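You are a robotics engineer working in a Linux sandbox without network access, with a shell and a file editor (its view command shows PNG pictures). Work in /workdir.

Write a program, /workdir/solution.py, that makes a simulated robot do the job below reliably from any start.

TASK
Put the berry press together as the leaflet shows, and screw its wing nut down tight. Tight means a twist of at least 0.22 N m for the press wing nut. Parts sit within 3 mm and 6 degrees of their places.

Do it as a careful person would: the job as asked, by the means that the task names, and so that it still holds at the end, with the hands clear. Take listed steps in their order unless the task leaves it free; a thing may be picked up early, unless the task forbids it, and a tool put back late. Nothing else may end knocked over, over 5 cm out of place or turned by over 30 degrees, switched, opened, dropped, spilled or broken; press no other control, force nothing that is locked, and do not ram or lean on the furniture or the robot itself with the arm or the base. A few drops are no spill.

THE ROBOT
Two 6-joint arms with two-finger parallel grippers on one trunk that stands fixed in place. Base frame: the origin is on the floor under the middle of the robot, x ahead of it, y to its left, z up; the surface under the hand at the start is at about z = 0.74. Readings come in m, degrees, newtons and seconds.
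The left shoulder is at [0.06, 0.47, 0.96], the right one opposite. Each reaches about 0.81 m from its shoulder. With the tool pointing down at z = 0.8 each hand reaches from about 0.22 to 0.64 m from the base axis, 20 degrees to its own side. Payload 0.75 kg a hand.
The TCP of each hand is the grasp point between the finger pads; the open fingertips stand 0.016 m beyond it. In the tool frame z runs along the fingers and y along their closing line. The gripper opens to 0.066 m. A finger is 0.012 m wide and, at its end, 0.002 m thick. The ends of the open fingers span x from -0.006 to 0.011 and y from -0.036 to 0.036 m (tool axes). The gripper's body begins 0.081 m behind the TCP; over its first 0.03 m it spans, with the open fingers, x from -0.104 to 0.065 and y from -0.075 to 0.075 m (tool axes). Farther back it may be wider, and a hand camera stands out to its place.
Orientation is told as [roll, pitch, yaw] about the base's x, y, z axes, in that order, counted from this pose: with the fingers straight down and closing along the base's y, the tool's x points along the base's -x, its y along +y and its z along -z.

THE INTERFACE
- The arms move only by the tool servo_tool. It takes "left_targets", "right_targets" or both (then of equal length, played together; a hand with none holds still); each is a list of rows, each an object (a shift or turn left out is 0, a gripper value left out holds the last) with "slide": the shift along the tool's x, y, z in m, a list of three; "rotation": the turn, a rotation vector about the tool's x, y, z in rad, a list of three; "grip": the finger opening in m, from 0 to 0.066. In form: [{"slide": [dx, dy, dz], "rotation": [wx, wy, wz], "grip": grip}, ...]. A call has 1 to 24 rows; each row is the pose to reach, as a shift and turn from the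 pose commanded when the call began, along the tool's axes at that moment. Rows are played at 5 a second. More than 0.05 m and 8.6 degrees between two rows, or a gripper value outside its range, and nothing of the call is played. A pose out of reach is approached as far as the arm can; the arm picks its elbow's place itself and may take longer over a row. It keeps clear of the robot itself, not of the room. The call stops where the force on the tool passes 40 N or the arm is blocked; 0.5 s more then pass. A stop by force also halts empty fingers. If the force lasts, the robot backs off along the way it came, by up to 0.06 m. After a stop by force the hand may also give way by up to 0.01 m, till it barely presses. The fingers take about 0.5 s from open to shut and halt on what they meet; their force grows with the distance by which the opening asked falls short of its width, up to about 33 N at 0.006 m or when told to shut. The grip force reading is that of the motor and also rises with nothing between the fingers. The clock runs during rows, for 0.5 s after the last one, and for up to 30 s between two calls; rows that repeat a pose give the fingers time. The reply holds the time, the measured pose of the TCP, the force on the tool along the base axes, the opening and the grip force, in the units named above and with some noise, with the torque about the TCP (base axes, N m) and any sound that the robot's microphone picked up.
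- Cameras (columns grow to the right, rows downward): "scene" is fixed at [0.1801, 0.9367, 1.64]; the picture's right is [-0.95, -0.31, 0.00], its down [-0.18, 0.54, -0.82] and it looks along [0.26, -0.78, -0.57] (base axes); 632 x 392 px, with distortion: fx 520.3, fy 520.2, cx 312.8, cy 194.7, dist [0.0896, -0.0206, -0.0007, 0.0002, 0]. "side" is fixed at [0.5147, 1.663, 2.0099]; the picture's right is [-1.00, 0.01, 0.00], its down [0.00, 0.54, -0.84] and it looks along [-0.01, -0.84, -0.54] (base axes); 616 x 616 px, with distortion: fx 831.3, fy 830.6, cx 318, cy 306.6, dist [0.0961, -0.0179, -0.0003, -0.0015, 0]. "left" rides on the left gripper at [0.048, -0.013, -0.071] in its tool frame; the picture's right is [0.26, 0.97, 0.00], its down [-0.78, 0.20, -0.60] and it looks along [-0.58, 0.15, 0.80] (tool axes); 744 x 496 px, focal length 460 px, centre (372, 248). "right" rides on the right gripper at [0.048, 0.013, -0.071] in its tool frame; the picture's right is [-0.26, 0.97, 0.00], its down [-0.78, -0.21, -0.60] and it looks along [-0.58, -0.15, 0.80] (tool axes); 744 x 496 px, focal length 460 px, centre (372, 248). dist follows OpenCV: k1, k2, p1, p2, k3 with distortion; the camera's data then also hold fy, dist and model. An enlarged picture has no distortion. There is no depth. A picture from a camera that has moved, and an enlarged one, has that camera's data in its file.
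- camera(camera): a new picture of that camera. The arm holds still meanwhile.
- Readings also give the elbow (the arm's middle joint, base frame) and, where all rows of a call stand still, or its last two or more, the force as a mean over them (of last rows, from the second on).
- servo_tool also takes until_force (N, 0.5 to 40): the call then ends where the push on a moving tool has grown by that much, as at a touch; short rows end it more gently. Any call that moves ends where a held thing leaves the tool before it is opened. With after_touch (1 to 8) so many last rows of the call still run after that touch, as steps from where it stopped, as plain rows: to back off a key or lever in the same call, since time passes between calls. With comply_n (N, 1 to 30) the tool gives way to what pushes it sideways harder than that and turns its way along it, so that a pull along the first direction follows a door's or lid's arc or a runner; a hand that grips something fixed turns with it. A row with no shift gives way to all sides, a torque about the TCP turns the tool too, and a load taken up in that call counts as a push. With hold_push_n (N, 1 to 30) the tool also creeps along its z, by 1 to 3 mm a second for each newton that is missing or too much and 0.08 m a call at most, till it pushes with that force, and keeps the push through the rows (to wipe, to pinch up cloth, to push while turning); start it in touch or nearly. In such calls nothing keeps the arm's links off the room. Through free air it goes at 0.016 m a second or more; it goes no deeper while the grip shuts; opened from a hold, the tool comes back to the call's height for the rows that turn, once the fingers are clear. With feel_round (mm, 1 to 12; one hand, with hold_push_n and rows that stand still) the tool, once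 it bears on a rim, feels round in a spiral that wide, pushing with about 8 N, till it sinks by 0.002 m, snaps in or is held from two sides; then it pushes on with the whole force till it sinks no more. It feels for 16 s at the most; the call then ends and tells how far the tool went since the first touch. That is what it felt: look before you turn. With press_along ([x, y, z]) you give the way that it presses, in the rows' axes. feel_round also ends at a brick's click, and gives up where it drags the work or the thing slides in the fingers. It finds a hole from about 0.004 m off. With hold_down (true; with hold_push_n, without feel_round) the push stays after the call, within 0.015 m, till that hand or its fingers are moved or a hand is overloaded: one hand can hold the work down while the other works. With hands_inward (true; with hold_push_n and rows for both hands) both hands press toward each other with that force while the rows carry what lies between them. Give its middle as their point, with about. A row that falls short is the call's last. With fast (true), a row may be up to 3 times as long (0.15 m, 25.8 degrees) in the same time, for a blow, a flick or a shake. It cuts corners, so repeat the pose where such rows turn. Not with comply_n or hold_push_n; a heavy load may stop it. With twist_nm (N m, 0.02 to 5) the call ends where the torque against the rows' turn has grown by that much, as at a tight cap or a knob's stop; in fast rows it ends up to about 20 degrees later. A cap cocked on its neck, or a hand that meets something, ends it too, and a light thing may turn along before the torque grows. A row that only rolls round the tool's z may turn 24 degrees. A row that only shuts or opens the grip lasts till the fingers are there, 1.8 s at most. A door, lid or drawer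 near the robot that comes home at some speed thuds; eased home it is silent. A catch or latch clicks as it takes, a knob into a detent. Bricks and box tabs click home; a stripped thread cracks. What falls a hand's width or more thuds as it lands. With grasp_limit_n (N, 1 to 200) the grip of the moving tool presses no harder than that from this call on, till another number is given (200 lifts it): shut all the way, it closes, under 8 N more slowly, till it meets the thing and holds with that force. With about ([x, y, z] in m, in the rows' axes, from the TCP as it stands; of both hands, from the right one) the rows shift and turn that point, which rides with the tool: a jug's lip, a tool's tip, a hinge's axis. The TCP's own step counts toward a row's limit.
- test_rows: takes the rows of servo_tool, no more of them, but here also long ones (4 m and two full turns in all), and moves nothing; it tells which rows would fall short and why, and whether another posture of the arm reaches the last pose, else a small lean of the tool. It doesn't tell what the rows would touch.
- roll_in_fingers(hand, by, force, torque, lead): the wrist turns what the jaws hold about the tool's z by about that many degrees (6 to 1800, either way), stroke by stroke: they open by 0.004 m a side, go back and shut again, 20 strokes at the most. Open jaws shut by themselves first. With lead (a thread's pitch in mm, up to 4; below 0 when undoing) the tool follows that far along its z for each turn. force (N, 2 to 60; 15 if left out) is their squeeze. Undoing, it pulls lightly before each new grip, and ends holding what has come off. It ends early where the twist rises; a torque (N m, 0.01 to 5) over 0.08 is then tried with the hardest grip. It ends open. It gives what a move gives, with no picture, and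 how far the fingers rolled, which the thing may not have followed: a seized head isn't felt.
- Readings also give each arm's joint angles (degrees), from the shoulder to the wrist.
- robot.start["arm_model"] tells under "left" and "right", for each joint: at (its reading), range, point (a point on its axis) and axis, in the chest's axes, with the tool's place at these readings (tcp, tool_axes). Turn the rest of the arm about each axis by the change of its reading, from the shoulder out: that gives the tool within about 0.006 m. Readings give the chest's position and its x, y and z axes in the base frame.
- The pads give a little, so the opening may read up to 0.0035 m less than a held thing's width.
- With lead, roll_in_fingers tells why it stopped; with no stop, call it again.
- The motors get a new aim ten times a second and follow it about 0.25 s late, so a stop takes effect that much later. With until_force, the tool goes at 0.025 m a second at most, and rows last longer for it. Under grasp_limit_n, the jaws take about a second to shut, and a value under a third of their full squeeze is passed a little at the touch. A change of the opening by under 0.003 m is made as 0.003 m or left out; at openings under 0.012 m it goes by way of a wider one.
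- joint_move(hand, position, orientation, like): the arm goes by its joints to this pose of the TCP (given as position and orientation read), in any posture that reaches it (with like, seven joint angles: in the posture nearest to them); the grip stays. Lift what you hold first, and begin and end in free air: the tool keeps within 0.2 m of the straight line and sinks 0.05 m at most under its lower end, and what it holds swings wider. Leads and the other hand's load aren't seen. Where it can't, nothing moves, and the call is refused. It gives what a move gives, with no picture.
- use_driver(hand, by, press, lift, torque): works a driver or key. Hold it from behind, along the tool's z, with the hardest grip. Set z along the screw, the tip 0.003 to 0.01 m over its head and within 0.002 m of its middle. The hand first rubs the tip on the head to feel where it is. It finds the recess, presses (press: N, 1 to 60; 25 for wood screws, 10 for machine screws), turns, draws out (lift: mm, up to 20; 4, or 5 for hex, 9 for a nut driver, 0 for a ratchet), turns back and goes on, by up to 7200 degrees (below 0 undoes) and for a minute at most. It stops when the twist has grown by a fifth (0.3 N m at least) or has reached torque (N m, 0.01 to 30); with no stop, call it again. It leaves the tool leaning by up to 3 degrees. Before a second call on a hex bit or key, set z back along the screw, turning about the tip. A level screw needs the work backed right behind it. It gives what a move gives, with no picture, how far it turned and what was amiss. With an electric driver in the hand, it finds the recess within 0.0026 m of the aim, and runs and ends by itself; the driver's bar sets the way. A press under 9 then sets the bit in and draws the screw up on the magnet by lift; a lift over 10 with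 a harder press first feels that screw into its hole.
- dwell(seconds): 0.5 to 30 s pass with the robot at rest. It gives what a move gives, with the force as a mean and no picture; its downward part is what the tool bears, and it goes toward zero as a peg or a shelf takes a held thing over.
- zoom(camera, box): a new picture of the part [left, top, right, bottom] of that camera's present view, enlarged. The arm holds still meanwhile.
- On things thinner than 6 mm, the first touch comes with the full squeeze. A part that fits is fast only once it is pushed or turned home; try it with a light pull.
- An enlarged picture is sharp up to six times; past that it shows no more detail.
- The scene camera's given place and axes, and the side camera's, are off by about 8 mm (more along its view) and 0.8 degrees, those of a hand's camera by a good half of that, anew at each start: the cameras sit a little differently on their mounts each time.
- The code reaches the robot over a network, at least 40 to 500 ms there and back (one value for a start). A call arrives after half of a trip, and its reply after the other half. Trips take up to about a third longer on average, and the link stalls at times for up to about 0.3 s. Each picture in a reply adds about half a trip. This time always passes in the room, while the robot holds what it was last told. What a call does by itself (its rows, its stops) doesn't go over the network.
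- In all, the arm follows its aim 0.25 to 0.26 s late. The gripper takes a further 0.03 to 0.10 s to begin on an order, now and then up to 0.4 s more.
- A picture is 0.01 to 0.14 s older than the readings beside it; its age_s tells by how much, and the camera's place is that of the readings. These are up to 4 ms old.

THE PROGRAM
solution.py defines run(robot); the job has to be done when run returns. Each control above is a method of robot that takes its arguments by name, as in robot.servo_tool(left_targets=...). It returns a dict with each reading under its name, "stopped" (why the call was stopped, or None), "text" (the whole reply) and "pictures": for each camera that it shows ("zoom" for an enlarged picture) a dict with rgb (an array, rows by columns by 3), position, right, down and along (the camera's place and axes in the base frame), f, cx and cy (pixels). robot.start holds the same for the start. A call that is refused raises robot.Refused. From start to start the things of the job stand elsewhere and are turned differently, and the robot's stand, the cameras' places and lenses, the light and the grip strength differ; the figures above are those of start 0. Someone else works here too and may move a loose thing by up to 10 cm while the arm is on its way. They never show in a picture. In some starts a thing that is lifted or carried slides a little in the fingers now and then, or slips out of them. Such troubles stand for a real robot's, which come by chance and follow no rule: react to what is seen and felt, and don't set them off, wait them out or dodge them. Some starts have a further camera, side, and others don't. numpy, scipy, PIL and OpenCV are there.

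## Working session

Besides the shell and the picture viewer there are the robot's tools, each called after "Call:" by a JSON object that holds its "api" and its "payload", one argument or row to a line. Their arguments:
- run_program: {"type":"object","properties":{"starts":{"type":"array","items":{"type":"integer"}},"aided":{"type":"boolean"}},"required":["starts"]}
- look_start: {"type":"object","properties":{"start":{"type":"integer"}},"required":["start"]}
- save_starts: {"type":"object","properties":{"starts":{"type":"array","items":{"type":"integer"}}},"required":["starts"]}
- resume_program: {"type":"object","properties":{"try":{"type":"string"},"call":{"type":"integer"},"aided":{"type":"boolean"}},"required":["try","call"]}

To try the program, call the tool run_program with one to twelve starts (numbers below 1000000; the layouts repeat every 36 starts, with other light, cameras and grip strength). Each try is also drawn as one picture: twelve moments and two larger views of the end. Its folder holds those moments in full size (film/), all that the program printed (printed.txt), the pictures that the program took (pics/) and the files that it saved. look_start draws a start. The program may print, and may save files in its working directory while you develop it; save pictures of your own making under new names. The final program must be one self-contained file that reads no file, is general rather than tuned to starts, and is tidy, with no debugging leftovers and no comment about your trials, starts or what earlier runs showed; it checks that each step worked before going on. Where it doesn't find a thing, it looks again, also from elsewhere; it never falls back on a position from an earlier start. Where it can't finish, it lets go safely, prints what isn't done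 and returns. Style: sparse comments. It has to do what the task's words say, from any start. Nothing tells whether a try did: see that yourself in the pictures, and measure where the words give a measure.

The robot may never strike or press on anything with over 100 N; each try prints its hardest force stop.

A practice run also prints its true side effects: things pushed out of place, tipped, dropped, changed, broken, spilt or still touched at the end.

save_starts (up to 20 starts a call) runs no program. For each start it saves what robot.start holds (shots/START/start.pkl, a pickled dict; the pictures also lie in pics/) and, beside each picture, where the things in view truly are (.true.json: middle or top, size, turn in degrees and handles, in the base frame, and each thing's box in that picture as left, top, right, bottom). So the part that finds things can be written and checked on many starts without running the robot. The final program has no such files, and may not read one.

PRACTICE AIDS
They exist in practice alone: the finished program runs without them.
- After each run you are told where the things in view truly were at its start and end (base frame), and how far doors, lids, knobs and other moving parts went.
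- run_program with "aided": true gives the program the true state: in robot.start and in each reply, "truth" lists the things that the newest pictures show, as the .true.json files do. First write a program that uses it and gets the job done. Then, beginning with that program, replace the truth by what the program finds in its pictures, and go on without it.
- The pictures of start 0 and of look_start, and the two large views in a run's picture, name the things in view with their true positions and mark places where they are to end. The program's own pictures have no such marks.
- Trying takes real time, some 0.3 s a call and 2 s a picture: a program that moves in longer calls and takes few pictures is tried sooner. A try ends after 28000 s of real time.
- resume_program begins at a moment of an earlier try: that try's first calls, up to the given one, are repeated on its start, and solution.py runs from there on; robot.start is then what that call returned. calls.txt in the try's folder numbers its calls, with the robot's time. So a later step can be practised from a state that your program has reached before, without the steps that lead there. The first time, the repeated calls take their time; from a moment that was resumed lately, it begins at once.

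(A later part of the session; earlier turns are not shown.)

```bash
cd /workdir; cat src/e_hand.py; cat tmp/hoopstat.py; cat ev.sh
```

```text
# ---------------------------------------------------------------- a hand

OPEN = 0.066
FINGERS = {side: finger_shape(side) for side in (1, -1)}
PALM = palm_shape()


class Trouble(Exception):
    """A step did not work."""


class Stopped(Trouble):
    """The robot broke off a move."""


class Lost(Trouble):
    """A thing is not where it was last seen."""


class Missing(Trouble):
    """A thing is nowhere to be seen."""


class OutOfReach(Trouble):
    """No hand can get hold of a thing."""


class Hand:
    def __init__(self, robot, name, listeners):
        self.robot, self.name, self.listeners = robot, name, listeners
        start = robot.start
        self.chain = Chain(start['arm_model'][name], np.array(start['chest position']))
        self.error, self.friction = ArmError(self.chain), Friction(self.chain)
        self.tool = Frame(np.eye(4))
        view = View(start['pictures'][name])
        self.given_mount, self.lens_data = inv(read_pose(start, name)) @ view.given, (view.f, view.size, view.centre)
        self.camera = Frame(self.given_mount, self.tool)
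        self.fingers = [Body(FINGERS[side], Frame(np.eye(4), self.tool)) for side in (1, -1)]
        self.lens = Body(Shape(), self.tool)
        self.lens.shape.block(self.given_mount @ pose(mm(0, 0, -9)), mm(19, 19, 19))
        self.links = [Body(link_shape(length), Frame(np.eye(4))) for length in (self.chain.upper, self.chain.fore)]
        self.bodies = self.fingers + self.links + [Body(PALM, self.tool), self.lens]
        self.finger_skin = [np.r_[FINGERS[side].skin(0.012), FINGERS[side].edges[::3, :3]] for side in (1, -1)]
        self.palm_skin = np.r_[PALM.skin(0.016), self.lens.shape.skin(0.01)]
        upper, fore = (body.shape.skin(0.05) for body in self.links)
        self.link_skin = [upper[upper[:, 2] > 0.15], fore]
        self.held, self.hold, self.aim = None, None, None
        listeners.append(self)
        self.hear(start)

    def hear(self, reply):
        self.angles = reply[self.name + '_joint angles']
        self.width = reply[self.name + '_gripper_width']
        self.squeeze = reply[self.name + '_finger_force']
        self.force = np.array(reply[self.name + '_force'])  # dev
        self.torque = np.array(reply[self.name + '_ft_torque'])  # dev
        for finger, side in zip(self.fingers, (1, -1)):
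            finger.frame.T = pose(EY * side * self.width / 2)
        self.read(read_pose(reply, self.name))

    def read(self, T):
        self.q = self.chain.inverse(T)
        self.error.travel(self.q)
        self.refresh()

    def refresh(self):
        self.tool.T = self.error.true(self.q)
        for link, T in zip(self.links, self.chain.links(self.q)):
            link.frame.T = T

    def bearing(self, point):
        return np.arctan2(*(point - self.chain.shoulder)[1::-1])

    def bodies_at(self, T):
        """Stand-ins for the hand's bodies with the tool at T."""
        links = zip(self.links, self.chain.links(self.error.solve(T)))
        return ([Body(link.shape, Frame(F)) for link, F in links]
                + [Body(b.shape, Frame(T @ inv(self.tool.T) @ b.frame.world)) for b in self.bodies if b not in self.links])

    def call(self, control, **arguments):
        try:
            reply = getattr(self.robot, control)(**arguments)
        except self.robot.Refused as refusal:
            raise Trouble('the %s arm refused a move: %s' % (self.name, refusal))
        for hand in self.listeners:
            hand.hear(reply)
        return reply

    def picture(self):
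        picture = self.robot.camera(camera=self.name)['pictures'][self.name]
        view = View(picture, self.camera)
        self.read(view.given @ inv(self.given_mount))
        return view

    def anchor(self):
        """A joint move on the spot, after which it is sure what the arm is aimed at."""
        q = self.q - self.friction.band(self.q)[0]
        T = self.chain.forward(q)
        like = np.array(self.angles, float)
        like[self.chain.use] = np.degrees((q - self.chain.zero) * self.chain.signs)
        angles = Rotation.from_matrix(T[:3, :3] @ DOWN).as_euler('xyz', degrees=True)
        reply = self.call('joint_move', hand=self.name, position=T[:3, 3].tolist(),
                          orientation=angles.tolist(), like=like.tolist())
        if reply['stopped']:
            raise Stopped('the %s arm was stopped: %s' % (self.name, reply['stopped']))
        self.aim = T

    def play(self, aims, grip=None, **options):
        """Plays aim poses as rows; rows that turn are played less exactly than those that only shift."""
        rows, last = [], self.aim
        for T in aims:
            d = gap(last, T)
            n = int(max(np.linalg.norm(d[:3]) / 0.045, np.linalg.norm(d[3:]) / (8 * DEG))) + 1
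            rows.extend(between(last, T, n))
            last = T
        for i in range(0, len(rows), 24):
            moves = np.round([gap(self.aim, T) for T in rows[i:i + 24]], 8)
            targets = [dict(slide=d[:3].tolist(), rotation=d[3:].tolist()) for d in moves]
            if grip is not None:
                targets[0]['grip'] = float(np.clip(grip, 0, OPEN))
            stopped = self.call('servo_tool', **{self.name + '_targets': targets}, **options)['stopped']
            if stopped:
                self.aim = self.chain.forward(self.q - self.friction.band(self.q)[0])
                raise Stopped('the %s arm was stopped: %s' % (self.name, stopped))
            self.aim = self.aim @ step(moves[-1])

    def follow(self, path, free=True, relax=True, **options):
        """Follows joint readings, aiming ahead of each joint by its friction."""
        start, last, aims = self.q, self.q, []
        for q in path:
            sag, half = self.friction.band(q)
            way = np.clip((q - last) * len(path) / (0.3 * DEG), -1, 1)
            if not aims:
                aims.append(last - sag + 0.7 * way * half)
            aims.append(q - sag + way * half)
            last = q
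        self.play(self.chain.forward(np.array(aims + aims[-1:] + [last - sag] * relax)), **options)
        if free:
            way = np.fix(way) * (way * (self.q - start) > 0.3 * DEG)
            self.friction.learn(self.q, way, self.q - aims[-1], np.linalg.norm(self.q - start), True)

    def glide(self, T, pace=0.006, **options):
        """Moves the tool straight to T, by pace metres a row."""
        d = gap(self.tool.T, T)
        n = int(max(np.linalg.norm(d[:3]), 0.15 * np.linalg.norm(d[3:])) / pace) + 1
        path = self.error.solve(between(self.tool.T, T, n))
        if self.chain.room(path).min() < min(-3 * DEG, self.chain.room(self.q) - DEG):
            raise Trouble('out of the %s arm\'s reach' % self.name)
        self.follow(path, **options)

    def drawn_in(self, T):
        """The pose T, shifted toward the shoulder by as much as the arm is too short for it."""
        inward = unit(self.chain.shoulder - backed(T, self.chain.hand)[:3, 3])
        poses = np.array([shifted(T, inward * d) for d in np.arange(25) * MM])
        return poses[np.argmax(self.error.solve(poses)[:, 2] > self.chain.limits[0, 2])]

    def slide(self, target, point=(0, 0, 0), pace=0.004, free=True):
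        """Brings a point of the tool straight to target with no turn of the aim."""
        start, origin = self.q, apply(self.tool.T, point)
        n = int(np.linalg.norm(target - origin) / pace) + 1
        q, aims = start, [self.aim]
        for i in range(n):
            T, aim = self.error.true(q), self.chain.inverse(aims[-1])
            wanted = origin + (target - origin) * (i + 1) / n - apply(T, point)
            aims.append(shifted(aims[-1], self.friction.slide(q, aim, T[:3, :3] @ point, wanted)))
            before, q = q, self.friction.rest(q, self.chain.inverse(aims[-1]))
        self.play(aims[1:] + aims[-1:])
        if free:
            moved = (self.q - start) * (np.abs(self.q - start) > 0.15 * DEG) * (n == 1)
            way = np.sign(np.where(np.abs(q - before) > 0.01 * DEG, q - before, moved))
            self.friction.learn(self.q, way, self.q - self.chain.inverse(self.aim), np.linalg.norm(self.q - start), False)

    def settle(self, target, point=(0, 0, 0), within=0.6 * MM, height=1.5 * MM, tries=6):
        for _ in range(tries):
            miss = target - apply(self.tool.T, point)
            if np.hypot(*miss[:2]) < within and abs(miss[2]) < height:
                return
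            self.slide(target - EZ * miss[2] * (abs(miss[2]) < 0.6 * height), point)

    def lower(self, target, point, pace, slack=0.0, push=12 * MM):
        """Lowers a point of the tool along the plumb line to target; tells how far above it that ended."""
        extra, bias = 0.0, np.zeros(3)
        while True:
            miss = target - apply(self.tool.T, point)
            height, aside = -miss[2], miss * [1, 1, 0]
            if height < 0.8 * MM or extra > (push if height > 2.5 * MM else 3 * MM):
                return height
            spared = aside * min(1, slack / (np.linalg.norm(aside) + 1e-9))
            bias = np.clip(0.8 * bias + 0.5 * (aside - spared), -2.5 * MM, 2.5 * MM)
            down = min(pace, height + 0.5 * MM)
            self.slide(target + bias - 0.5 * spared + EZ * (height - down - extra), point, free=False)
            gone = height - (apply(self.tool.T, point) - target)[2]
            extra = max(extra + np.clip(down - gone, -6 * MM, 2.5 * MM) * (not 0.6 * down < gone < down), 0)

    def lift(self, height):
        """Rises straight up, out of whatever guides the held thing."""
        point = self.held.frame.T[:3, 3] if self.held else np.zeros(3)
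        start = apply(self.tool.T, point)
        self.relax()
        for z in np.linspace(0, height, int(height / 0.012) + 2)[1:]:
            self.slide(start + EZ * z, point, free=False)

    def relax(self):
        """Aims at where the arm stands, so that it neither presses nor creeps."""
        self.play([self.chain.forward(self.q - self.friction.band(self.q)[0])])

    def holding(self):
        return self.held is not None and self.width > max(self.hold.width - 5 * MM, 1.5 * MM)

    def grip(self, width, rows=4):
        self.play([self.aim] * rows, width)
        return self.width
import pickle,glob,sys,re,numpy as np
def offs(truth):
    out={}
    for t in truth:
        if 'stave' in t['name']:
            c=np.array(t['centre'][:2])-[.53,-.05]
            if abs(np.hypot(*c)-.056)<.01:
                k=int(round((np.degrees(np.arctan2(c[1],c[0]))-20)/40))%9; a=np.radians(20+40*k)
                out[20+40*k]=round(float(np.linalg.norm(c-.056*np.array([np.cos(a),np.sin(a)]))*1000),1)
    return out
for r in sorted(sum([glob.glob('/workdir/runs/%s_start*'%n) for n in sys.argv[1:]],[])):
    L=open(r+'/trace.txt').read().split('\n')
    i=[k for k,l in enumerate(L) if 'SITS True basket' in l]
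    if not i: continue
    low=[l for l in L[:i[0]] if 'lower to' in l][-1]
    d=pickle.load(open(sorted(glob.glob(r+'/see*.pkl'))[-1],'rb'))
    o=offs(d[4]); k=max(o,key=o.get) if o else None
    print(r[14:],re.search(r'\(.*\)',low).group(0),re.search(r'F \[[^]]*\]',low).group(0),re.search(r'xyz \[[^]]*\]',L[i[0]]).group(0),len(o),k,o.get(k))
#!/bin/bash
# ev.sh NNN : events of all tries of a run
for r in $(ls -d runs/$1_start* | sort -V); do echo "== $r"; grep "PRINT\|FOUND\|FAILED\|TEXT" $r/trace.txt | grep -v "sight_nut FAILED\|PRINT real\|held thing left.*TEXT\|TEXT stopped" | sed 's/; believed.*//; s/; the commanded.*//' | cut -c1-${W:-170};  grep "SITS.*wing" $r/trace.txt | sed 's/.*\] yaw \([-0-9.]*\) tilt.*TRUE.*/start yaw \1/' | tr '\n' ' '; grep STROKE $r/trace.txt | tail -1 | cut -c1-70; done
```

```bash
cd /workdir; python3 tmp/hoopstat.py 037 039 040; cat exp/trace.py | head -120
```

```text
037_start131 (0.2 -0.3 0.6 | -0.4 0.5 179.9) F [-0.8  1.1 -1.7] xyz [  0.1   0.6 134.4] 9 140 1.0
037_start132 (0.5 -1.7 0.7 | 0.0 -0.3 179.5) F [11.5  7.5  1.5] xyz [  1.2   0.8 134.6] 9 220 0.9
037_start133 (1.0 -0.1 0.8 | -1.0 0.6 -179.9) F [-8.4 -8.9  0. ] xyz [ -0.7   1.9 134.3] 9 300 1.1
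037_start134 (0.7 0.0 0.7 | 0.4 -0.5 -179.4) F [-14.1 -11.4  -3.9] xyz [ -0.2   2.  134.5] 9 260 1.4
037_start135 (-1.3 -2.0 0.5 | -0.3 1.8 179.4) F [6.7 4.4 0.7] xyz [  1.1  -0.9 134.5] 9 340 0.6
037_start136 (1.3 -0.4 1.7 | 1.9 -1.8 -179.9) F [10.1 10.   5.8] xyz [ -0.5  -0.  134.5] 9 260 0.9
037_start137 (0.1 0.1 0.7 | 0.5 -0.3 179.4) F [-4.4 -5.9 -0.7] xyz [ -1.    0.2 134.3] 9 140 1.0
037_start138 (-1.1 -1.4 0.7 | 0.2 -0.6 179.9) F [-6.3 -6.3 -0.9] xyz [  1.5  -0.9 134.5] 9 340 0.6
037_start139 (0.1 0.8 0.4 | -0.1 0.1 180.0) F [-13.5 -11.5  -3.2] xyz [ -1.2  -0.8 134.4] 9 20 0.6
037_start140 (-0.4 -0.5 0.8 | -0.5 0.6 179.6) F [3.3 1.  1.4] xyz [ -0.1  -0.8 134.4] 9 140 0.9
037_start142 (1.9 -0.7 1.5 | 1.3 -0.8 -179.9) F [7.6 7.3 4.7] xyz [  0.2   1.9 134.5] 9 260 0.7
037_start143 (-1.3 -3.1 1.3 | 1.5 -2.4 -180.0) F [8.7 3.5 0.8] xyz [  1.   -1.6 134.5] 9 140 0.9
039_start228 (0.1 0.5 0.6 | 1.1 -1.4 179.7) F [ 9.1 10.3 -6.4] xyz [ -0.1   0.4 134.5] 9 260 1.2
039_start229 (-0.8 -0.9 0.5 | -0.4 0.6 179.5) F [-9.2 -9.7 -0.7] xyz [  0.4   0.  134.3] 9 20 0.6
039_start230 (-0.3 -2.3 2.1 | 1.2 -1.6 -180.0) F [-12.6 -11.1  -0.3] xyz [  2.   -0.1 134.6] 9 60 1.5
039_start231 (1.1 -0.8 0.6 | 0.9 -0.6 -179.8) F [13.2 11.7  2.8] xyz [ -0.2  -0.1 134.4] 9 100 0.7
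039_start232 (1.8 -0.9 0.2 | -0.5 -0.2 -179.8) F [5.8 6.  2.1] xyz [  0.2   1.9 134.1] 9 20 1.1
039_start233 (1.0 -0.2 0.5 | -0.5 0.6 180.0) F [8.6 7.1 1.9] xyz [ -0.4   0.5 134.6] 9 220 1.0
039_start234 (-0.6 -0.4 0.6 | -0.5 -0.0 179.2) F [ 3.6  2.6 -4.3] xyz [  1.1  -0.4 134.4] 9 260 0.7
039_start235 (0.1 -0.2 0.2 | -0.4 0.2 179.9) F [-9.1 -8.5 -1.6] xyz [  0.3  -0.1 134.5] 9 300 0.5
039_start236 (0.6 -0.0 0.7 | 1.0 -1.1 179.7) F [-4.9 -6.6  1.4] xyz [ -0.3  -0.  134.2] 9 300 1.1
039_start237 (-0.1 -0.1 0.1 | -0.1 0.1 179.9) F [6.8 7.  3.2] xyz [  0.2  -0.5 134.4] 9 20 1.1
039_start238 (1.2 -0.7 1.8 | -1.9 1.4 179.8) F [12.4 12.   3.9] xyz [ -0.6  -0.4 134.4] 9 220 1.0
039_start239 (0.5 -2.2 1.4 | -1.3 2.4 179.8) F [9.7 6.6 5.5] xyz [  1.4   0.7 134.5] 9 220 1.0
040_start233 (0.1 0.0 0.6 | -0.3 0.4 179.8) F [ 8.   7.4 -1.4] xyz [ -0.2  -0.3 134.6] 9 140 1.0
040_start236 (-0.3 -1.3 0.6 | 0.5 -0.4 179.6) F [-4.6 -7.7  1. ] xyz [  0.8  -0.5 134.3] 9 220 1.0
040_start240 (2.2 -1.6 0.6 | -0.7 0.8 179.9) F [12.7 10.   7.2] xyz [  0.9   1.3 134.4] 9 140 0.9
040_start241 (1.4 -0.1 0.2 | -0.6 0.3 -179.6) F [7.  8.8 0.2] xyz [ -0.2   0.9 134.4] 9 260 0.7
040_start242 (-0.0 -1.1 0.5 | -0.4 0.2 179.8) F [4.7 2.9 2.2] xyz [  1.3  -0.5 134.4] 9 140 0.9
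040_start243 (-0.6 -1.4 0.8 | -0.6 1.0 179.5) F [-9.9 -9.7 -1. ] xyz [  1.   -0.3 134.5] 9 140 1.0
040_start244 (0.9 -0.9 0.1 | -0.4 0.7 -179.9) F [10.9 10.  -0.3] xyz [  0.7   1.4 134.4] 9 20 1.1
040_start245 (0.4 0.1 0.2 | 0.1 0.1 -180.0) F [-6.3 -7.8  0.6] xyz [ -0.6   0.4 134.4] 9 140 1.0
040_start246 (-0.3 0.3 0.4 | 0.6 -0.4 179.6) F [ 7.5  5.4 -1.1] xyz [ -0.4  -0.6 134.3] 9 20 0.6
040_start247 (1.3 -1.9 1.6 | 1.4 -1.5 -179.7) F [8.  7.9 3.3] xyz [  2.2   1.7 134.5] 9 220 2.8
040_start248 (1.3 -0.8 0.2 | 0.0 -0.2 -179.5) F [4.5 5.8 2.2] xyz [  0.4   0.8 134.4] 9 180 1.0
040_start249 (-0.0 -2.0 1.1 | 0.7 -1.3 -180.0) F [9.6 7.5 4.5] xyz [  0.8  -0.1 134.5] 9 180 1.0


# ---- dev tracer
import pickle, time as _time, sys as _sys
np.set_printoptions(precision=2, suppress=True, linewidth=200)
class Trace:
    start_path = None; dump = ('watch',); n = 0; calls = 0; truth = {}; t = 0; save = True; verbose = False; cell = None
_out = open('trace.txt', 'w')
def note(*a):
    print('[%d %.0fs]' % (Trace.calls, Trace.t), *a, file=_out, flush=True)
def fmt(d): return '(%s | %s)' % (' '.join('%.1f' % (x / MM) for x in d[:3]), ' '.join('%.1f' % (x / DEG) for x in d[3:]))
def overlay(view):
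    im = view.rgb[..., ::-1].copy()
    cols = [(0, 255, 0), (255, 255, 0), (255, 0, 255), (0, 255, 255), (255, 128, 0)]
    for k, b in enumerate(view.bodies):
        for u in view.edges(b)[2]: cv2.circle(im, (int(u[0] * 16), int(u[1] * 16)), 9, cols[k % 5], -1, cv2.LINE_AA, 4)
    return im
class Spy:
    def __init__(s, robot): s.r = robot; s.start = robot.start; s.Refused = robot.Refused; s.take(robot.start)
    def take(s, r):
        Trace.t = r.get('time_s', Trace.t)
        if r.get('truth'):
            Trace.last = r['truth']
            for t in r['truth']: Trace.truth[t['name']] = t
    def __getattr__(s, name):
        f = getattr(s.r, name)
        def g(**k):
            Trace.calls += 1
            r = f(**k); s.take(r)
            if r.get('stopped'): note('STOPPED', name, r['stopped'])
            txt = r.get('text', '')
            for line in txt.split('\n'):
                if any(w in line.lower() for w in ('sound', 'heard', 'thud', 'click', 'crack', 'slid', 'left the')): note('TEXT', line)
            return r
        return g
def owner(cell, frame):
    for h in cell.hands:
        if frame is h.camera or frame is h.tool: return h.name
    for e in cell.eyes:
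        if frame is e.frame: return e.name
    for t in cell.things:
        if frame is t.frame: return t.name
    return '?'
_attempt, _adopt, _see, _watch = Cell.attempt, Cell.adopt, Cell.see, Handling.watch
def attempt(self, views, subjects, *a, **k):
    fit = _attempt(self, views, subjects, *a, **k)
    Trace.fits.append(fit)
    return fit
def adopt(self, fit, subjects):
    Trace.chosen = fit
    _adopt(self, fit, subjects)
def traced(self, call, caller, subjects, args):
    frames = [h.tool for h in self.hands] + [e.frame for e in self.eyes] + [t.frame for t in subjects]
    before = [f.T.copy() for f in frames]; t0 = _time.time()
    pre = state(self); Trace.fits, Trace.chosen = [], None
    try:
        return call()
    finally:
        if Trace.fits:
            fit, views = Trace.chosen, Trace.fits[0].views
            Trace.n += 1
            if Trace.save and (fit is None or caller in Trace.dump):
                pickle.dump((pre, [(owner(self, v.frame), cv2.imencode('.png', v.rgb)[1], v.f, v.centre) for v in views], [self.things.index(t) for t in subjects], (caller, args), getattr(Trace, 'last', []), fit and state(self)), open('see%03d.pkl' % Trace.n, 'wb'))
            moved = ['%s%s' % (owner(self, f), fmt(gap(b, f.T))) for f, b in zip(frames, before) if np.abs(f.T - b).max() > 1e-9]
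            sh = 'FAILED' if fit is None else ' '.join('%s/%s:%.2f(%d)' % (owner(self, v.frame)[:2], owner(self, b.frame)[-5:], s, n) for (v, b), (s, n) in fit.support.items())
            extra = ''
            if caller == 'watch':
                th = subjects[0]
                extra = 'EV %s pick %s %s' % ([int(f.evidence(th)) for f in Trace.fits], fit and Trace.fits.index(fit), err_of(self, th))
            note('see#%d' % Trace.n, caller, sh, '>', ' '.join(moved), extra, '%.1fs' % (_time.time() - t0))
            if Trace.save:
                for v in views: cv2.imwrite('v%03d_%s.jpg' % (Trace.n, owner(self, v.frame)), overlay(v), [1, 88])
def see(self, views, subjects=(), *a, **k):
    return traced(self, lambda: _see(self, views, subjects, *a, **k), _sys._getframe(1).f_code.co_name, subjects, (a, k))
def watch(self, hand, mm, deg):
    return traced(self, lambda: _watch(self, hand, mm, deg), 'watch', [hand.held], (mm, deg))
Trace.fits = []
Cell.attempt, Cell.adopt, Cell.see, Handling.watch = attempt, adopt, see, watch
def err_of(cell, thing, truth=None):
    D = inv(cell.base.frame.T) @ thing.frame.world
    c = apply(D, thing.middle)
    cands = [t for t in (getattr(Trace, 'last', []) if truth is None else truth) if thing.name in t['name']]
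    if not cands: return 'no truth'
    t = min(cands, key=lambda t: np.linalg.norm(np.array(t['centre']) - [.53, -.05, .74] - c))
    e = (c - (np.array(t['centre']) - [.53, -.05, .74])) / MM
    return 'ERR %.1f %.1f %.1f yaw %.1f tilt %.1f/%s' % (*e, wrap(yaw_of(D) / DEG - t['yaw'], 180) if thing.symmetry else 0, tilt_of(D) / DEG, t['tilt'])
def in_base(cell, thing):
    D = inv(cell.base.frame.T) @ thing.frame.world
    return 'xyz %s yaw %.1f tilt %.1f' % (np.round(D[:3, 3] * 1000, 1), yaw_of(D) / DEG, tilt_of(D) / DEG)

def _note(self, hand, height, seat):
    if not isinstance(seat, Seat):
        return note('STROKE', hand.name[0], 't%.0f a%.0f pried %.1f Mz %.2f' % (hand.hold.tilt / DEG, height / DEG, seat / MM, hand.torque @ hand.tool.T[:3, 2]), in_base(self, self.nut)[14:], truth_of(self, self.nut)[:34])
    note('   lower to %.0f:' % (height / MM), fmt(gap(seat.T, hand.held.frame.world)), 'F', hand.force, 'w %.1f' % (hand.width / MM), 'load %.1f' % hand.friction.x[24])
Handling.note = _note
def wrap_method(cls, name, after=None):
    f = getattr(cls, name)
    def g(self, *a, **k):
        t0 = _time.time()
        r = f(self, *a, **k)
        if after: after(self, r, _time.time() - t0, *a, **k)
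        return r
    setattr(cls, name, g)
wrap_method(Hand, 'grip', lambda h, r, t, w, *a: note('grip', h.name, '%.0f -> %.1f' % (w / MM, r / MM), h.squeeze, 'q', np.round(h.q / DEG)))
wrap_method(Job, 'plan', lambda c, r, t, th, seat: note('plan', th.name, r[0].name, 'tilt %.0f' % (r[1].tilt / DEG), 'direct' if r[2] is seat else 'via %s yaw %.0f' % (r[2].T[:2, 3], yaw_of(r[2].T) / DEG), '%.1fs' % t))
wrap_method(Job, 'sits', lambda c, r, t, th, seat: note('SITS', r, th.name, in_base(c, th), truth_of(c, th)))
def truth_of(cell, thing):
    c = thing.centre - cell.base.frame.T[:3, 3]
    c = cell.base.frame.T[:3, :3].T @ c
    cands = [t for t in getattr(Trace, 'last', []) if thing.name in t['name']]
    if not cands: return 'no truth'
    t = min(cands, key=lambda t: np.linalg.norm(np.array(t['centre']) - [.53, -.05, .74] - c))
    return 'TRUE %s yaw %s tilt %s; believed %s' % (np.round((np.array(t['centre']) - [.53, -.05, .74]) * 1000), t['yaw'], t['tilt'], np.round(c * 1000, 1))

HAND_KEYS = ('angles', 'width', 'squeeze', 'force', 'torque', 'q', 'aim')
def state(cell):
    return copy.deepcopy(dict(calls=Trace.calls, n=Trace.n, table=cell.table, start=Trace.start_path,
             hands=[dict(ex=h.error.x, eP=h.error.P, el=h.error.last, fx=h.friction.x, fP=h.friction.P, cam=h.camera.T,
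                         held=h.held and cell.things.index(h.held), hold=h.hold and vars(h.hold), **{k: getattr(h, k) for k in HAND_KEYS}) for h in cell.hands],
             eyes=[(e.frame.T, e.cov) for e in cell.eyes],
```

```bash
cd /workdir; grep -n "basket" runs/040_start247/trace.txt | cut -c1-260 | head -60; i=$(grep -n "SITS True basket" runs/040_start247/trace.txt | head -1 | cut -d: -f1); sed -n "$((i-22)),$((i+2))p" runs/040_start247/trace.txt | cut -c1-260
```

```text
15:[47 140s] see#15 search sc/base:0.93(993) sc/ hoop:0.81(369) > scene(-0.2 0.3 0.1 | 0.0 0.0 0.0) basket hoop(-0.0 0.0 -0.0 | 0.0 0.0 -0.0)  0.6s
188:[636 1151s] plan basket hoop right tilt 20 direct 0.4s
189:[639 1168s] see#102 check_place ri/base:0.75(225) ri/rack:0.50(10) ri/ hoop:0.79(514) > right(1.3 -0.2 -0.6 | 0.1 -0.1 -0.1) basket hoop(-1.1 -0.1 0.4 | -0.1 -0.1 -0.0)  0.4s
190:[642 1178s] see#103 check_place ri/base:1.00(18) ri/ hoop:0.80(294) > right(-0.1 0.6 0.1 | -0.0 -0.0 0.0) basket hoop(0.5 -0.0 -0.0 | 0.0 -0.0 -1.3)  0.2s
191:[644 1181s] see#104 check_place ri/base:0.85(25) ri/ hoop:0.81(181) > right(0.1 -0.2 0.1 | -0.0 0.0 0.0) basket hoop(0.4 -0.3 0.1 | 0.0 -0.1 0.6)  0.2s
193:[657 1218s] see#105 watch le/base:0.90(259) le/ hoop:0.74(466) ri/base:0.81(100) ri/ hoop:0.82(106) sc/base:0.85(240) sc/ hoop:0.67(217) > left(0.6 0.3 0.1 | 0.1 0.1 -0.1) right(-0.2 0.1 0.2 | 0.1 -0.1 -0.0) scene(0.0 -0.1 -0.1 | -0.0 -0.0 0.0) basket hoop
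194:[661 1224s] see#106 watch le/base:0.92(263) le/ hoop:0.75(455) ri/base:0.86(125) ri/ hoop:0.72(102) sc/base:0.86(251) sc/ hoop:0.69(221) > left(0.4 0.2 0.1 | 0.0 0.1 -0.1) right(-0.4 -0.4 -0.1 | 0.0 -0.1 0.0) scene(0.0 -0.1 -0.0 | -0.0 -0.0 0.0) basket hoo
197:[682 1251s] see#107 sits le/base:0.89(295) le/ hoop:0.71(433) ri/base:0.85(143) ri/ hoop:0.80(248) sc/base:0.85(285) sc/ hoop:0.75(216) > left(-0.0 -0.1 -0.2 | -0.0 -0.0 -0.0) right(-0.1 0.1 0.0 | 0.0 -0.0 0.0) scene(-0.0 -0.0 -0.0 | -0.0 -0.0 0.0) basket 
198:[682 1251s] SITS True basket hoop xyz [  2.2   1.7 134.5] yaw -89.5 tilt 0.2 TRUE [  2.   2. 153.] yaw 91.0 tilt 0; believed [  2.2   1.7 152.3]
[628 1133s] SITS True stave xyz [-43.5  36.2  40.1] yaw 50.2 tilt 0.2 TRUE [-43.  36.  95.] yaw -130.0 tilt 0; believed [-43.3  36.2  95. ]
[628 1133s] SNAP 10 call 628
[636 1151s] see#101 check_staves ri/base:0.82(380) ri/rack:0.84(124) sc/base:0.86(738) si/base:0.87(824) si/rack:0.67(70) > right(-0.3 -0.2 0.3 | 0.0 -0.0 -0.1) scene(0.1 -0.1 0.0 | -0.0 -0.0 0.0) side(0.0 0.0 0.1 | 0.0 -0.0 -0.0)  1.9s
[636 1151s] LEAN 0.2 ERR -0.2 0.1 -0.1 yaw -1.7 tilt 0.2/0
[636 1151s] LEAN 0.1 ERR 0.3 0.1 -0.2 yaw 0.5 tilt 0.1/0
[636 1151s] LEAN 0.1 ERR 0.0 0.1 -0.2 yaw -0.5 tilt 0.1/0
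[636 1151s] LEAN 0.2 ERR -0.2 -0.3 -0.0 yaw 0.4 tilt 0.2/0
[636 1151s] LEAN 0.1 ERR -0.1 0.3 0.0 yaw 0.1 tilt 0.1/0
[636 1151s] LEAN 0.1 ERR -0.4 -0.0 0.7 yaw -1.0 tilt 0.1/0
[636 1151s] LEAN 0.1 ERR -0.5 0.6 0.2 yaw 0.1 tilt 0.1/0
[636 1151s] LEAN 0.4 ERR -0.3 0.2 -0.1 yaw 0.2 tilt 0.4/0
[636 1151s] LEAN 0.1 ERR -0.4 0.4 0.4 yaw 1.6 tilt 0.1/0
[636 1151s] plan basket hoop right tilt 20 direct 0.4s
[639 1168s] see#102 check_place ri/base:0.75(225) ri/rack:0.50(10) ri/ hoop:0.79(514) > right(1.3 -0.2 -0.6 | 0.1 -0.1 -0.1) basket hoop(-1.1 -0.1 0.4 | -0.1 -0.1 -0.0)  0.4s
[642 1178s] see#103 check_place ri/base:1.00(18) ri/ hoop:0.80(294) > right(-0.1 0.6 0.1 | -0.0 -0.0 0.0) basket hoop(0.5 -0.0 -0.0 | 0.0 -0.0 -1.3)  0.2s
[644 1181s] see#104 check_place ri/base:0.85(25) ri/ hoop:0.81(181) > right(0.1 -0.2 0.1 | -0.0 0.0 0.0) basket hoop(0.4 -0.3 0.1 | 0.0 -0.1 0.6)  0.2s
[647 1186s] grip right 0 -> 5.6 31.2 q [  34.   55.   68.    8.   76. -159.]
[657 1218s] see#105 watch le/base:0.90(259) le/ hoop:0.74(466) ri/base:0.81(100) ri/ hoop:0.82(106) sc/base:0.85(240) sc/ hoop:0.67(217) > left(0.6 0.3 0.1 | 0.1 0.1 -0.1) right(-0.2 0.1 0.2 | 0.1 -0.1 -0.0) scene(0.0 -0.1 -0.1 | -0.0 -0.0 0.0) basket hoop(0.1
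[661 1224s] see#106 watch le/base:0.92(263) le/ hoop:0.75(455) ri/base:0.86(125) ri/ hoop:0.72(102) sc/base:0.86(251) sc/ hoop:0.69(221) > left(0.4 0.2 0.1 | 0.0 0.1 -0.1) right(-0.4 -0.4 -0.1 | 0.0 -0.1 0.0) scene(0.0 -0.1 -0.0 | -0.0 -0.0 0.0) basket hoop(0.
[676 1245s]    lower to 0: (1.3 -1.9 1.6 | 1.4 -1.5 -179.7) F [8.  7.9 3.3] w 5.6 load 2.7
[678 1248s] grip right 18 -> 17.5 0.1 q [ 41.  51.  48. -12.  64.  47.]
[682 1251s] see#107 sits le/base:0.89(295) le/ hoop:0.71(433) ri/base:0.85(143) ri/ hoop:0.80(248) sc/base:0.85(285) sc/ hoop:0.75(216) > left(-0.0 -0.1 -0.2 | -0.0 -0.0 -0.0) right(-0.1 0.1 0.0 | 0.0 -0.0 0.0) scene(-0.0 -0.0 -0.0 | -0.0 -0.0 0.0) basket hoop
[682 1251s] SITS True basket hoop xyz [  2.2   1.7 134.5] yaw -89.5 tilt 0.2 TRUE [  2.   2. 153.] yaw 91.0 tilt 0; believed [  2.2   1.7 152.3]
[682 1251s] SNAP 11 call 682
[682 1251s] plan pressing plate right tilt 38 direct 4.9s
```

```bash
cd /workdir; cat tmp/ed.py; grep -n "\.drop\|drop=" src/*.py exp/*.py | cut -c1-170; cat exp/full.py; cat src/j_nut.py
```

```text
def sub(p, a, b):
    p='/workdir/'+p; s=open(p).read(); assert s.count(a)==1, (p, s.count(a), a); open(p,'w').write(s.replace(a,b))
def cut(p, a, b, new):
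    p='/workdir/'+p; s=open(p).read(); i=s.index(a); j=s.index(b,i+1) if b else len(s); open(p,'w').write(s[:i]+new+s[j:])
src/h_handling.py:26:    def __init__(self, T, entry=0.0, aside=(0, 0, 0), drop=0.0, stroke=0.0):
src/h_handling.py:27:        self.T, self.entry, self.aside, self.drop, self.stroke = T, entry, np.array(aside, float), drop, stroke
src/h_handling.py:71:            for drop in np.arange(0, seat.drop + MM, 4 * MM):
src/h_handling.py:253:            if (off[2] < max(seat.drop, 3 * MM) or not seat.entry) and np.hypot(*off[3:5]) < 4 * DEG:
src/i_job.py:39:    def on_rod(self, height, drop=0.0):
src/i_job.py:40:        return Seat(self.base.frame.T @ pose(EZ * height), ROD_TOP - height, drop=drop)
exp/e4.py:13:        seat = Seat(cell.base.frame.T @ pose(EZ * z), ROD_TOP - z, drop=drop * MM)

_steps_fit = Job.fit
def _fit(self, thing, seat):
    _steps_fit(self, thing, seat)
    self.count = getattr(self, 'count', 0) + 1
    snap(self, '%02d' % sum(t.placed for t in self.things))
Job.fit = _fit
wrap_method(Press, 'nudge', lambda c, r, t, h: note('nudged', h.name))
wrap_method(Press, 'sits', lambda c, r, t, th, seat: th is c.nut and note('SITS', r, th.name, in_base(c, th), truth_of(c, th)))
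wrap_method(Job, 'find', lambda c, r, t, th, seat: note('FOUND', th.name, in_base(c, th), truth_of(c, th)))

def run(robot):
    import traceback
    t0 = _time.time()
    press = begin(robot, Press, RESUME)
    todo = steps(press)
    if RESUME:
        n = sum(t.placed for t in press.things)
        if n < 10:
            order = (20, 60, 340, 300, 100, 220, 180, 260, 140)[max(n - 1, 0):]
            todo = todo[1:2] * (n == 0) + [('staves', lambda: [press.fill(a) for a in order])] + todo[4:]
        else:
            todo = todo[n - 6:]
    try:
        while todo:
            todo[0][1]()
            if todo[0][0].startswith('finding'): snap(press, '00')
            todo.pop(0)
        print('DONE', in_base(press, press.nut), truth_of(press, press.nut))
    except Trouble as trouble:
        print('Gave up, as %s. Not done: %s.' % (trouble, ', '.join(name for name, _ in todo)))
        snap(press, 'end')
    except Exception:
        print('CRASH', traceback.format_exc())
        snap(press, 'end')
    press.withdraw()
    print('real %.0f s, robot %.0f s, calls %d' % (_time.time() - t0, Trace.t, Trace.calls))
RESUME = None


# ---------------------------------------------------------------- the wing nut

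TIP, PITCH = mm(3.3, 0, 14), 1.7 * MM
WING_RADIUS, WING_HEIGHT = 24 * MM, 24 * MM
THREAD = 10 * MM  # from where the nut meets the thread down to its seat


class Press(Job):
    def __init__(self, robot):
        super().__init__(robot)
        self.wing_grasps = [(grasp, ahead * DEG) for ahead in (0, 12)
                            for grasp in grasps((-23, 0, 24), 0, 5.3, 9, range(35, 56, 5))]

    def nudge(self, hand):
        """Pushes a wing of the nut round on the table, towards the line of the arm; tells whether it could."""
        nut = self.nut

        def plan(tilt, slant, sweep, way, near):
            T = nut.frame.world
            towards = hand.bearing(T[:3, 3])
            off, R = way * ((way * (yaw_of(T) - towards)) % np.pi), leaning(towards + slant, tilt)
            angles = np.linspace(off + way * (20 if near else 40) * DEG, max(20 * DEG, abs(off) - sweep) * way, 14)
            radii = WING_RADIUS + near * np.linspace(20 * MM, -45 * MM, 14).clip(0)
            arc = [pose(T[:3, 3] + r * heading(towards + near * np.pi + a) + EZ * WING_HEIGHT - R @ TIP, R)
                   for r, a in zip(radii, angles)]
            poses = np.array([shifted(arc[0], EZ * 0.035), *arc, shifted(arc[-1], EZ * 0.03)])
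            score = merit(*self.space(hand, [nut], 0.0, others=[]).rate(poses))
            return score + sweep / 2 - abs(off) - 0.3 * (tilt + abs(slant) + near), poses

        choices = itertools.product(*map(np.radians, (range(25, 61, 5), (0, 10, -10), (65, 10))), (1, -1), (False, True))
        choice = max(choices, key=lambda c: plan(*c)[0])
        score, poses = plan(*choice)
        if score == -np.inf:
            return False
        self.make_room(hand, poses)
        self.look_over(hand, nut, poses[0])
        self.go(hand, plan(*choice)[1][0], OPEN)
        self.check_place(hand, nut, 2, 2, 0.5)
        poses = plan(*choice)[1]
        hand.grip(0)
        hand.glide(poses[1])
        hand.follow(hand.error.solve(poses[2:-1]), free=False)
        hand.glide(poses[-1])
        nut.cov = None
        self.rest(hand)
        self.locate([nut], [nut.centre])
        return True

    def askew(self, hand):
        """Whether the nut would be much easier to take with its wings in the line of the arm."""
        T = self.nut.frame.world
        for options in (self.nut.grasps, [grasp for grasp, ahead in self.wing_grasps if not ahead]):
            now, best = (max(self.best_pick(hand, self.nut, grasp, P)[0] for grasp in options)
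                         for P in (T, upright(T[:3, 3], hand.bearing(T[:3, 3]))))
            if best > -np.inf:
                return now < min(best - 0.15, -0.6)
        return False

    def plan(self, thing, seat):
        hand = self.left if thing.centre[1] > 0 else self.right
        for _ in range(4 * (thing is self.nut and tilt_of(thing.frame.world) < 10 * DEG)):
            if not (self.askew(hand) and self.nudge(hand)):
                break
        return super().plan(thing, seat)

    def sits(self, thing, seat):
        if thing is not self.nut:
            return super().sits(thing, seat)
        thing.put(seat.raised(0, yaw_of(inv(seat.T) @ thing.frame.world)), spread(1, 1))
        thing.placed = self.sight_nut(self.all_views(thing), 1.5, 5) and self.nut_gap() < THREAD + 3 * MM
        return thing.placed

    def threaded(self, angle=0.0, press=0.0):
        """The nut's pose on the rod's axis, screwed on by an angle."""
        T = inv(self.base.frame.T) @ self.nut.frame.world
        return self.base.frame.T @ upright(EZ * (T[2, 3] - press - angle * PITCH / (2 * np.pi)), yaw_of(T) - angle)

    def nut_gap(self):
        return gap(self.base.frame.T, self.nut.frame.world)[2] - NUT_SEAT

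    def sight_nut(self, views, mm, deg):
        """Measures the nut on the rod; where it does not fit as expected, tries it at all angles."""
        nut, T = self.nut, self.threaded()
        nut.put(T, spread([0.15, 0.15, mm], [0.4, 0.4, deg]))
        if self.see(views, [nut], least=0.68):
            return True
        self.scan(views, nut, spread([0.2, 0.2, 1.5], [0.5, 0.5, 3]))
        if self.see(views, [nut], least=0.55):
            return True
        nut.put(T, nut.cov)
        return False

    def best_stroke(self, way):
        """The hand, the grasp, its pose on the nut, its lead and the angle of the longest stroke."""
        angles, options = way * np.arange(0, 121, 5) * DEG, []
        poses = np.array([self.threaded(a) for a in angles])
        for hand in self.hands:
            for grasp, ahead in self.wing_grasps:
                space = self.space(hand, [self.nut], grasp.opening, UNLOADED, [])
                for turn in (0, np.pi):
                    grip = upright((0, 0, 0), turn - way * ahead) @ grasp.T
                    Q, before = hand.error.solve(poses @ grip), hand.error.solve(poses @ backed(grip, 0.035))
                    room = np.minimum(hand.chain.room(Q), hand.chain.room(before))
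                    n = np.argmin(np.r_[room > 5 * DEG, False])
                    n = n and np.argmin(np.r_[space.clearance(Q[:n]) > 2 * MM, False])
                    if n > 3:
                        score = abs(angles[n - 1]) - 2 * ahead + 0.2 * np.median(room[:n])
                        options.append((score, hand, grasp, grip, ahead, angles[n - 1]))
        if not options:
            raise Trouble('no hand can turn the wing nut')
        return max(options, key=first)[1:]

    def stroke(self, way=1):
        """Turns the nut by a wing as far as one hand can; tells how hard it held against the jaws (1: tight)."""
        nut = self.nut
        hand, grasp, grip, ahead, angle = self.best_stroke(way)
        self.make_room(hand, [backed(self.threaded(a) @ grip, back) for a in (0, angle / 2, angle) for back in (0.035, 0)])
        self.go(hand, backed(self.threaded() @ grip, 0.035), grasp.opening)
        planned = yaw_of(nut.frame.world)
        if not self.sight_nut([hand.picture()], 0.7, 3):
            raise Lost('cannot make out the wing nut on the rod')
        if abs(wrap(yaw_of(nut.frame.world) - planned)) > 10 * DEG:
            return 0.0
        at, hand.hold = self.threaded() @ grip, copy.copy(grasp)
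        hand.glide(at, relax=False)
        hand.settle(apply(at, PAD), PAD, 1.2 * MM, 1.5 * MM, 2)
        if not -3.5 * MM < hand.grip(0, 3) - grasp.width < 7 * MM:
            raise Lost('the fingers missed the wing nut')
        enough = np.interp(hand.squeeze, [20, 33], mm(10, 6))
        angles = np.linspace(0, angle, int(abs(angle) / (5 * DEG) + 1.5))[1:]
        for piece in np.array_split(angles, np.ceil(len(angles) / (3 if self.nut_gap() < 1.5 * MM else 8))):
            poses = np.array([self.threaded(a, 1.5 * MM) for a in piece]) @ grip
            hand.follow(hand.error.solve(poses), free=False, relax=False)
            pried = hand.width - grasp.width
            if pried > enough:
                break
        nut.put(self.threaded(piece[-1] + way * (ahead - np.clip(8 * pried / MM, 0, 8 + 3.3 * abs(pried) / MM) * DEG)), nut.cov)
        self.note(hand, angle, pried)
        hand.hold.release = max(grasp.release, hand.width + 10 * MM)
        self.let_go(hand)
        if not self.sight_nut([hand.picture()], 0.7, 8):
            raise Lost('cannot make out the wing nut on the rod')
        return pried / enough if pried > 2.5 * MM else 0.0

    def screw_down(self):
        """Screws till the nut lies on the collar and its wing pries the jaws open."""
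        centre = gap(self.base.frame.T, self.collar.frame.T)[:2]
        self.collar.put(self.base.frame.T @ pose([*centre, COLLAR_SEAT]), self.collar.cov)
        self.marks.append(self.collar)
        shaken, jams, held = False, 0, 0.0
        for _ in range(60):
            try:
                if shaken:
                    for hand in self.hands:
                        if hand.hold:
                            self.let_go(hand)
                        hand.anchor()
                    self.look_at_nut()
                    shaken = False
                before, held = held, self.stroke()
                if held >= 1 or (held and before):
                    self.look_at_nut()
                    if self.nut_gap() < 1.2 * MM:
                        return
                    jams += 1
                    if jams > 3:
                        break
                    self.stroke(-1)
            except Trouble as trouble:
                print(trouble)
                shaken = True
        raise Trouble('the wing nut does not come down tight')

    def look_at_nut(self):
        for hand in self.hands:
            self.look_at(hand, self.nut.centre, (0.21, 0.27), (15, 30))
        if not self.sight_nut(self.all_views(self.nut), 1.5, 5):
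            raise Lost('cannot make out the wing nut on the rod')
```

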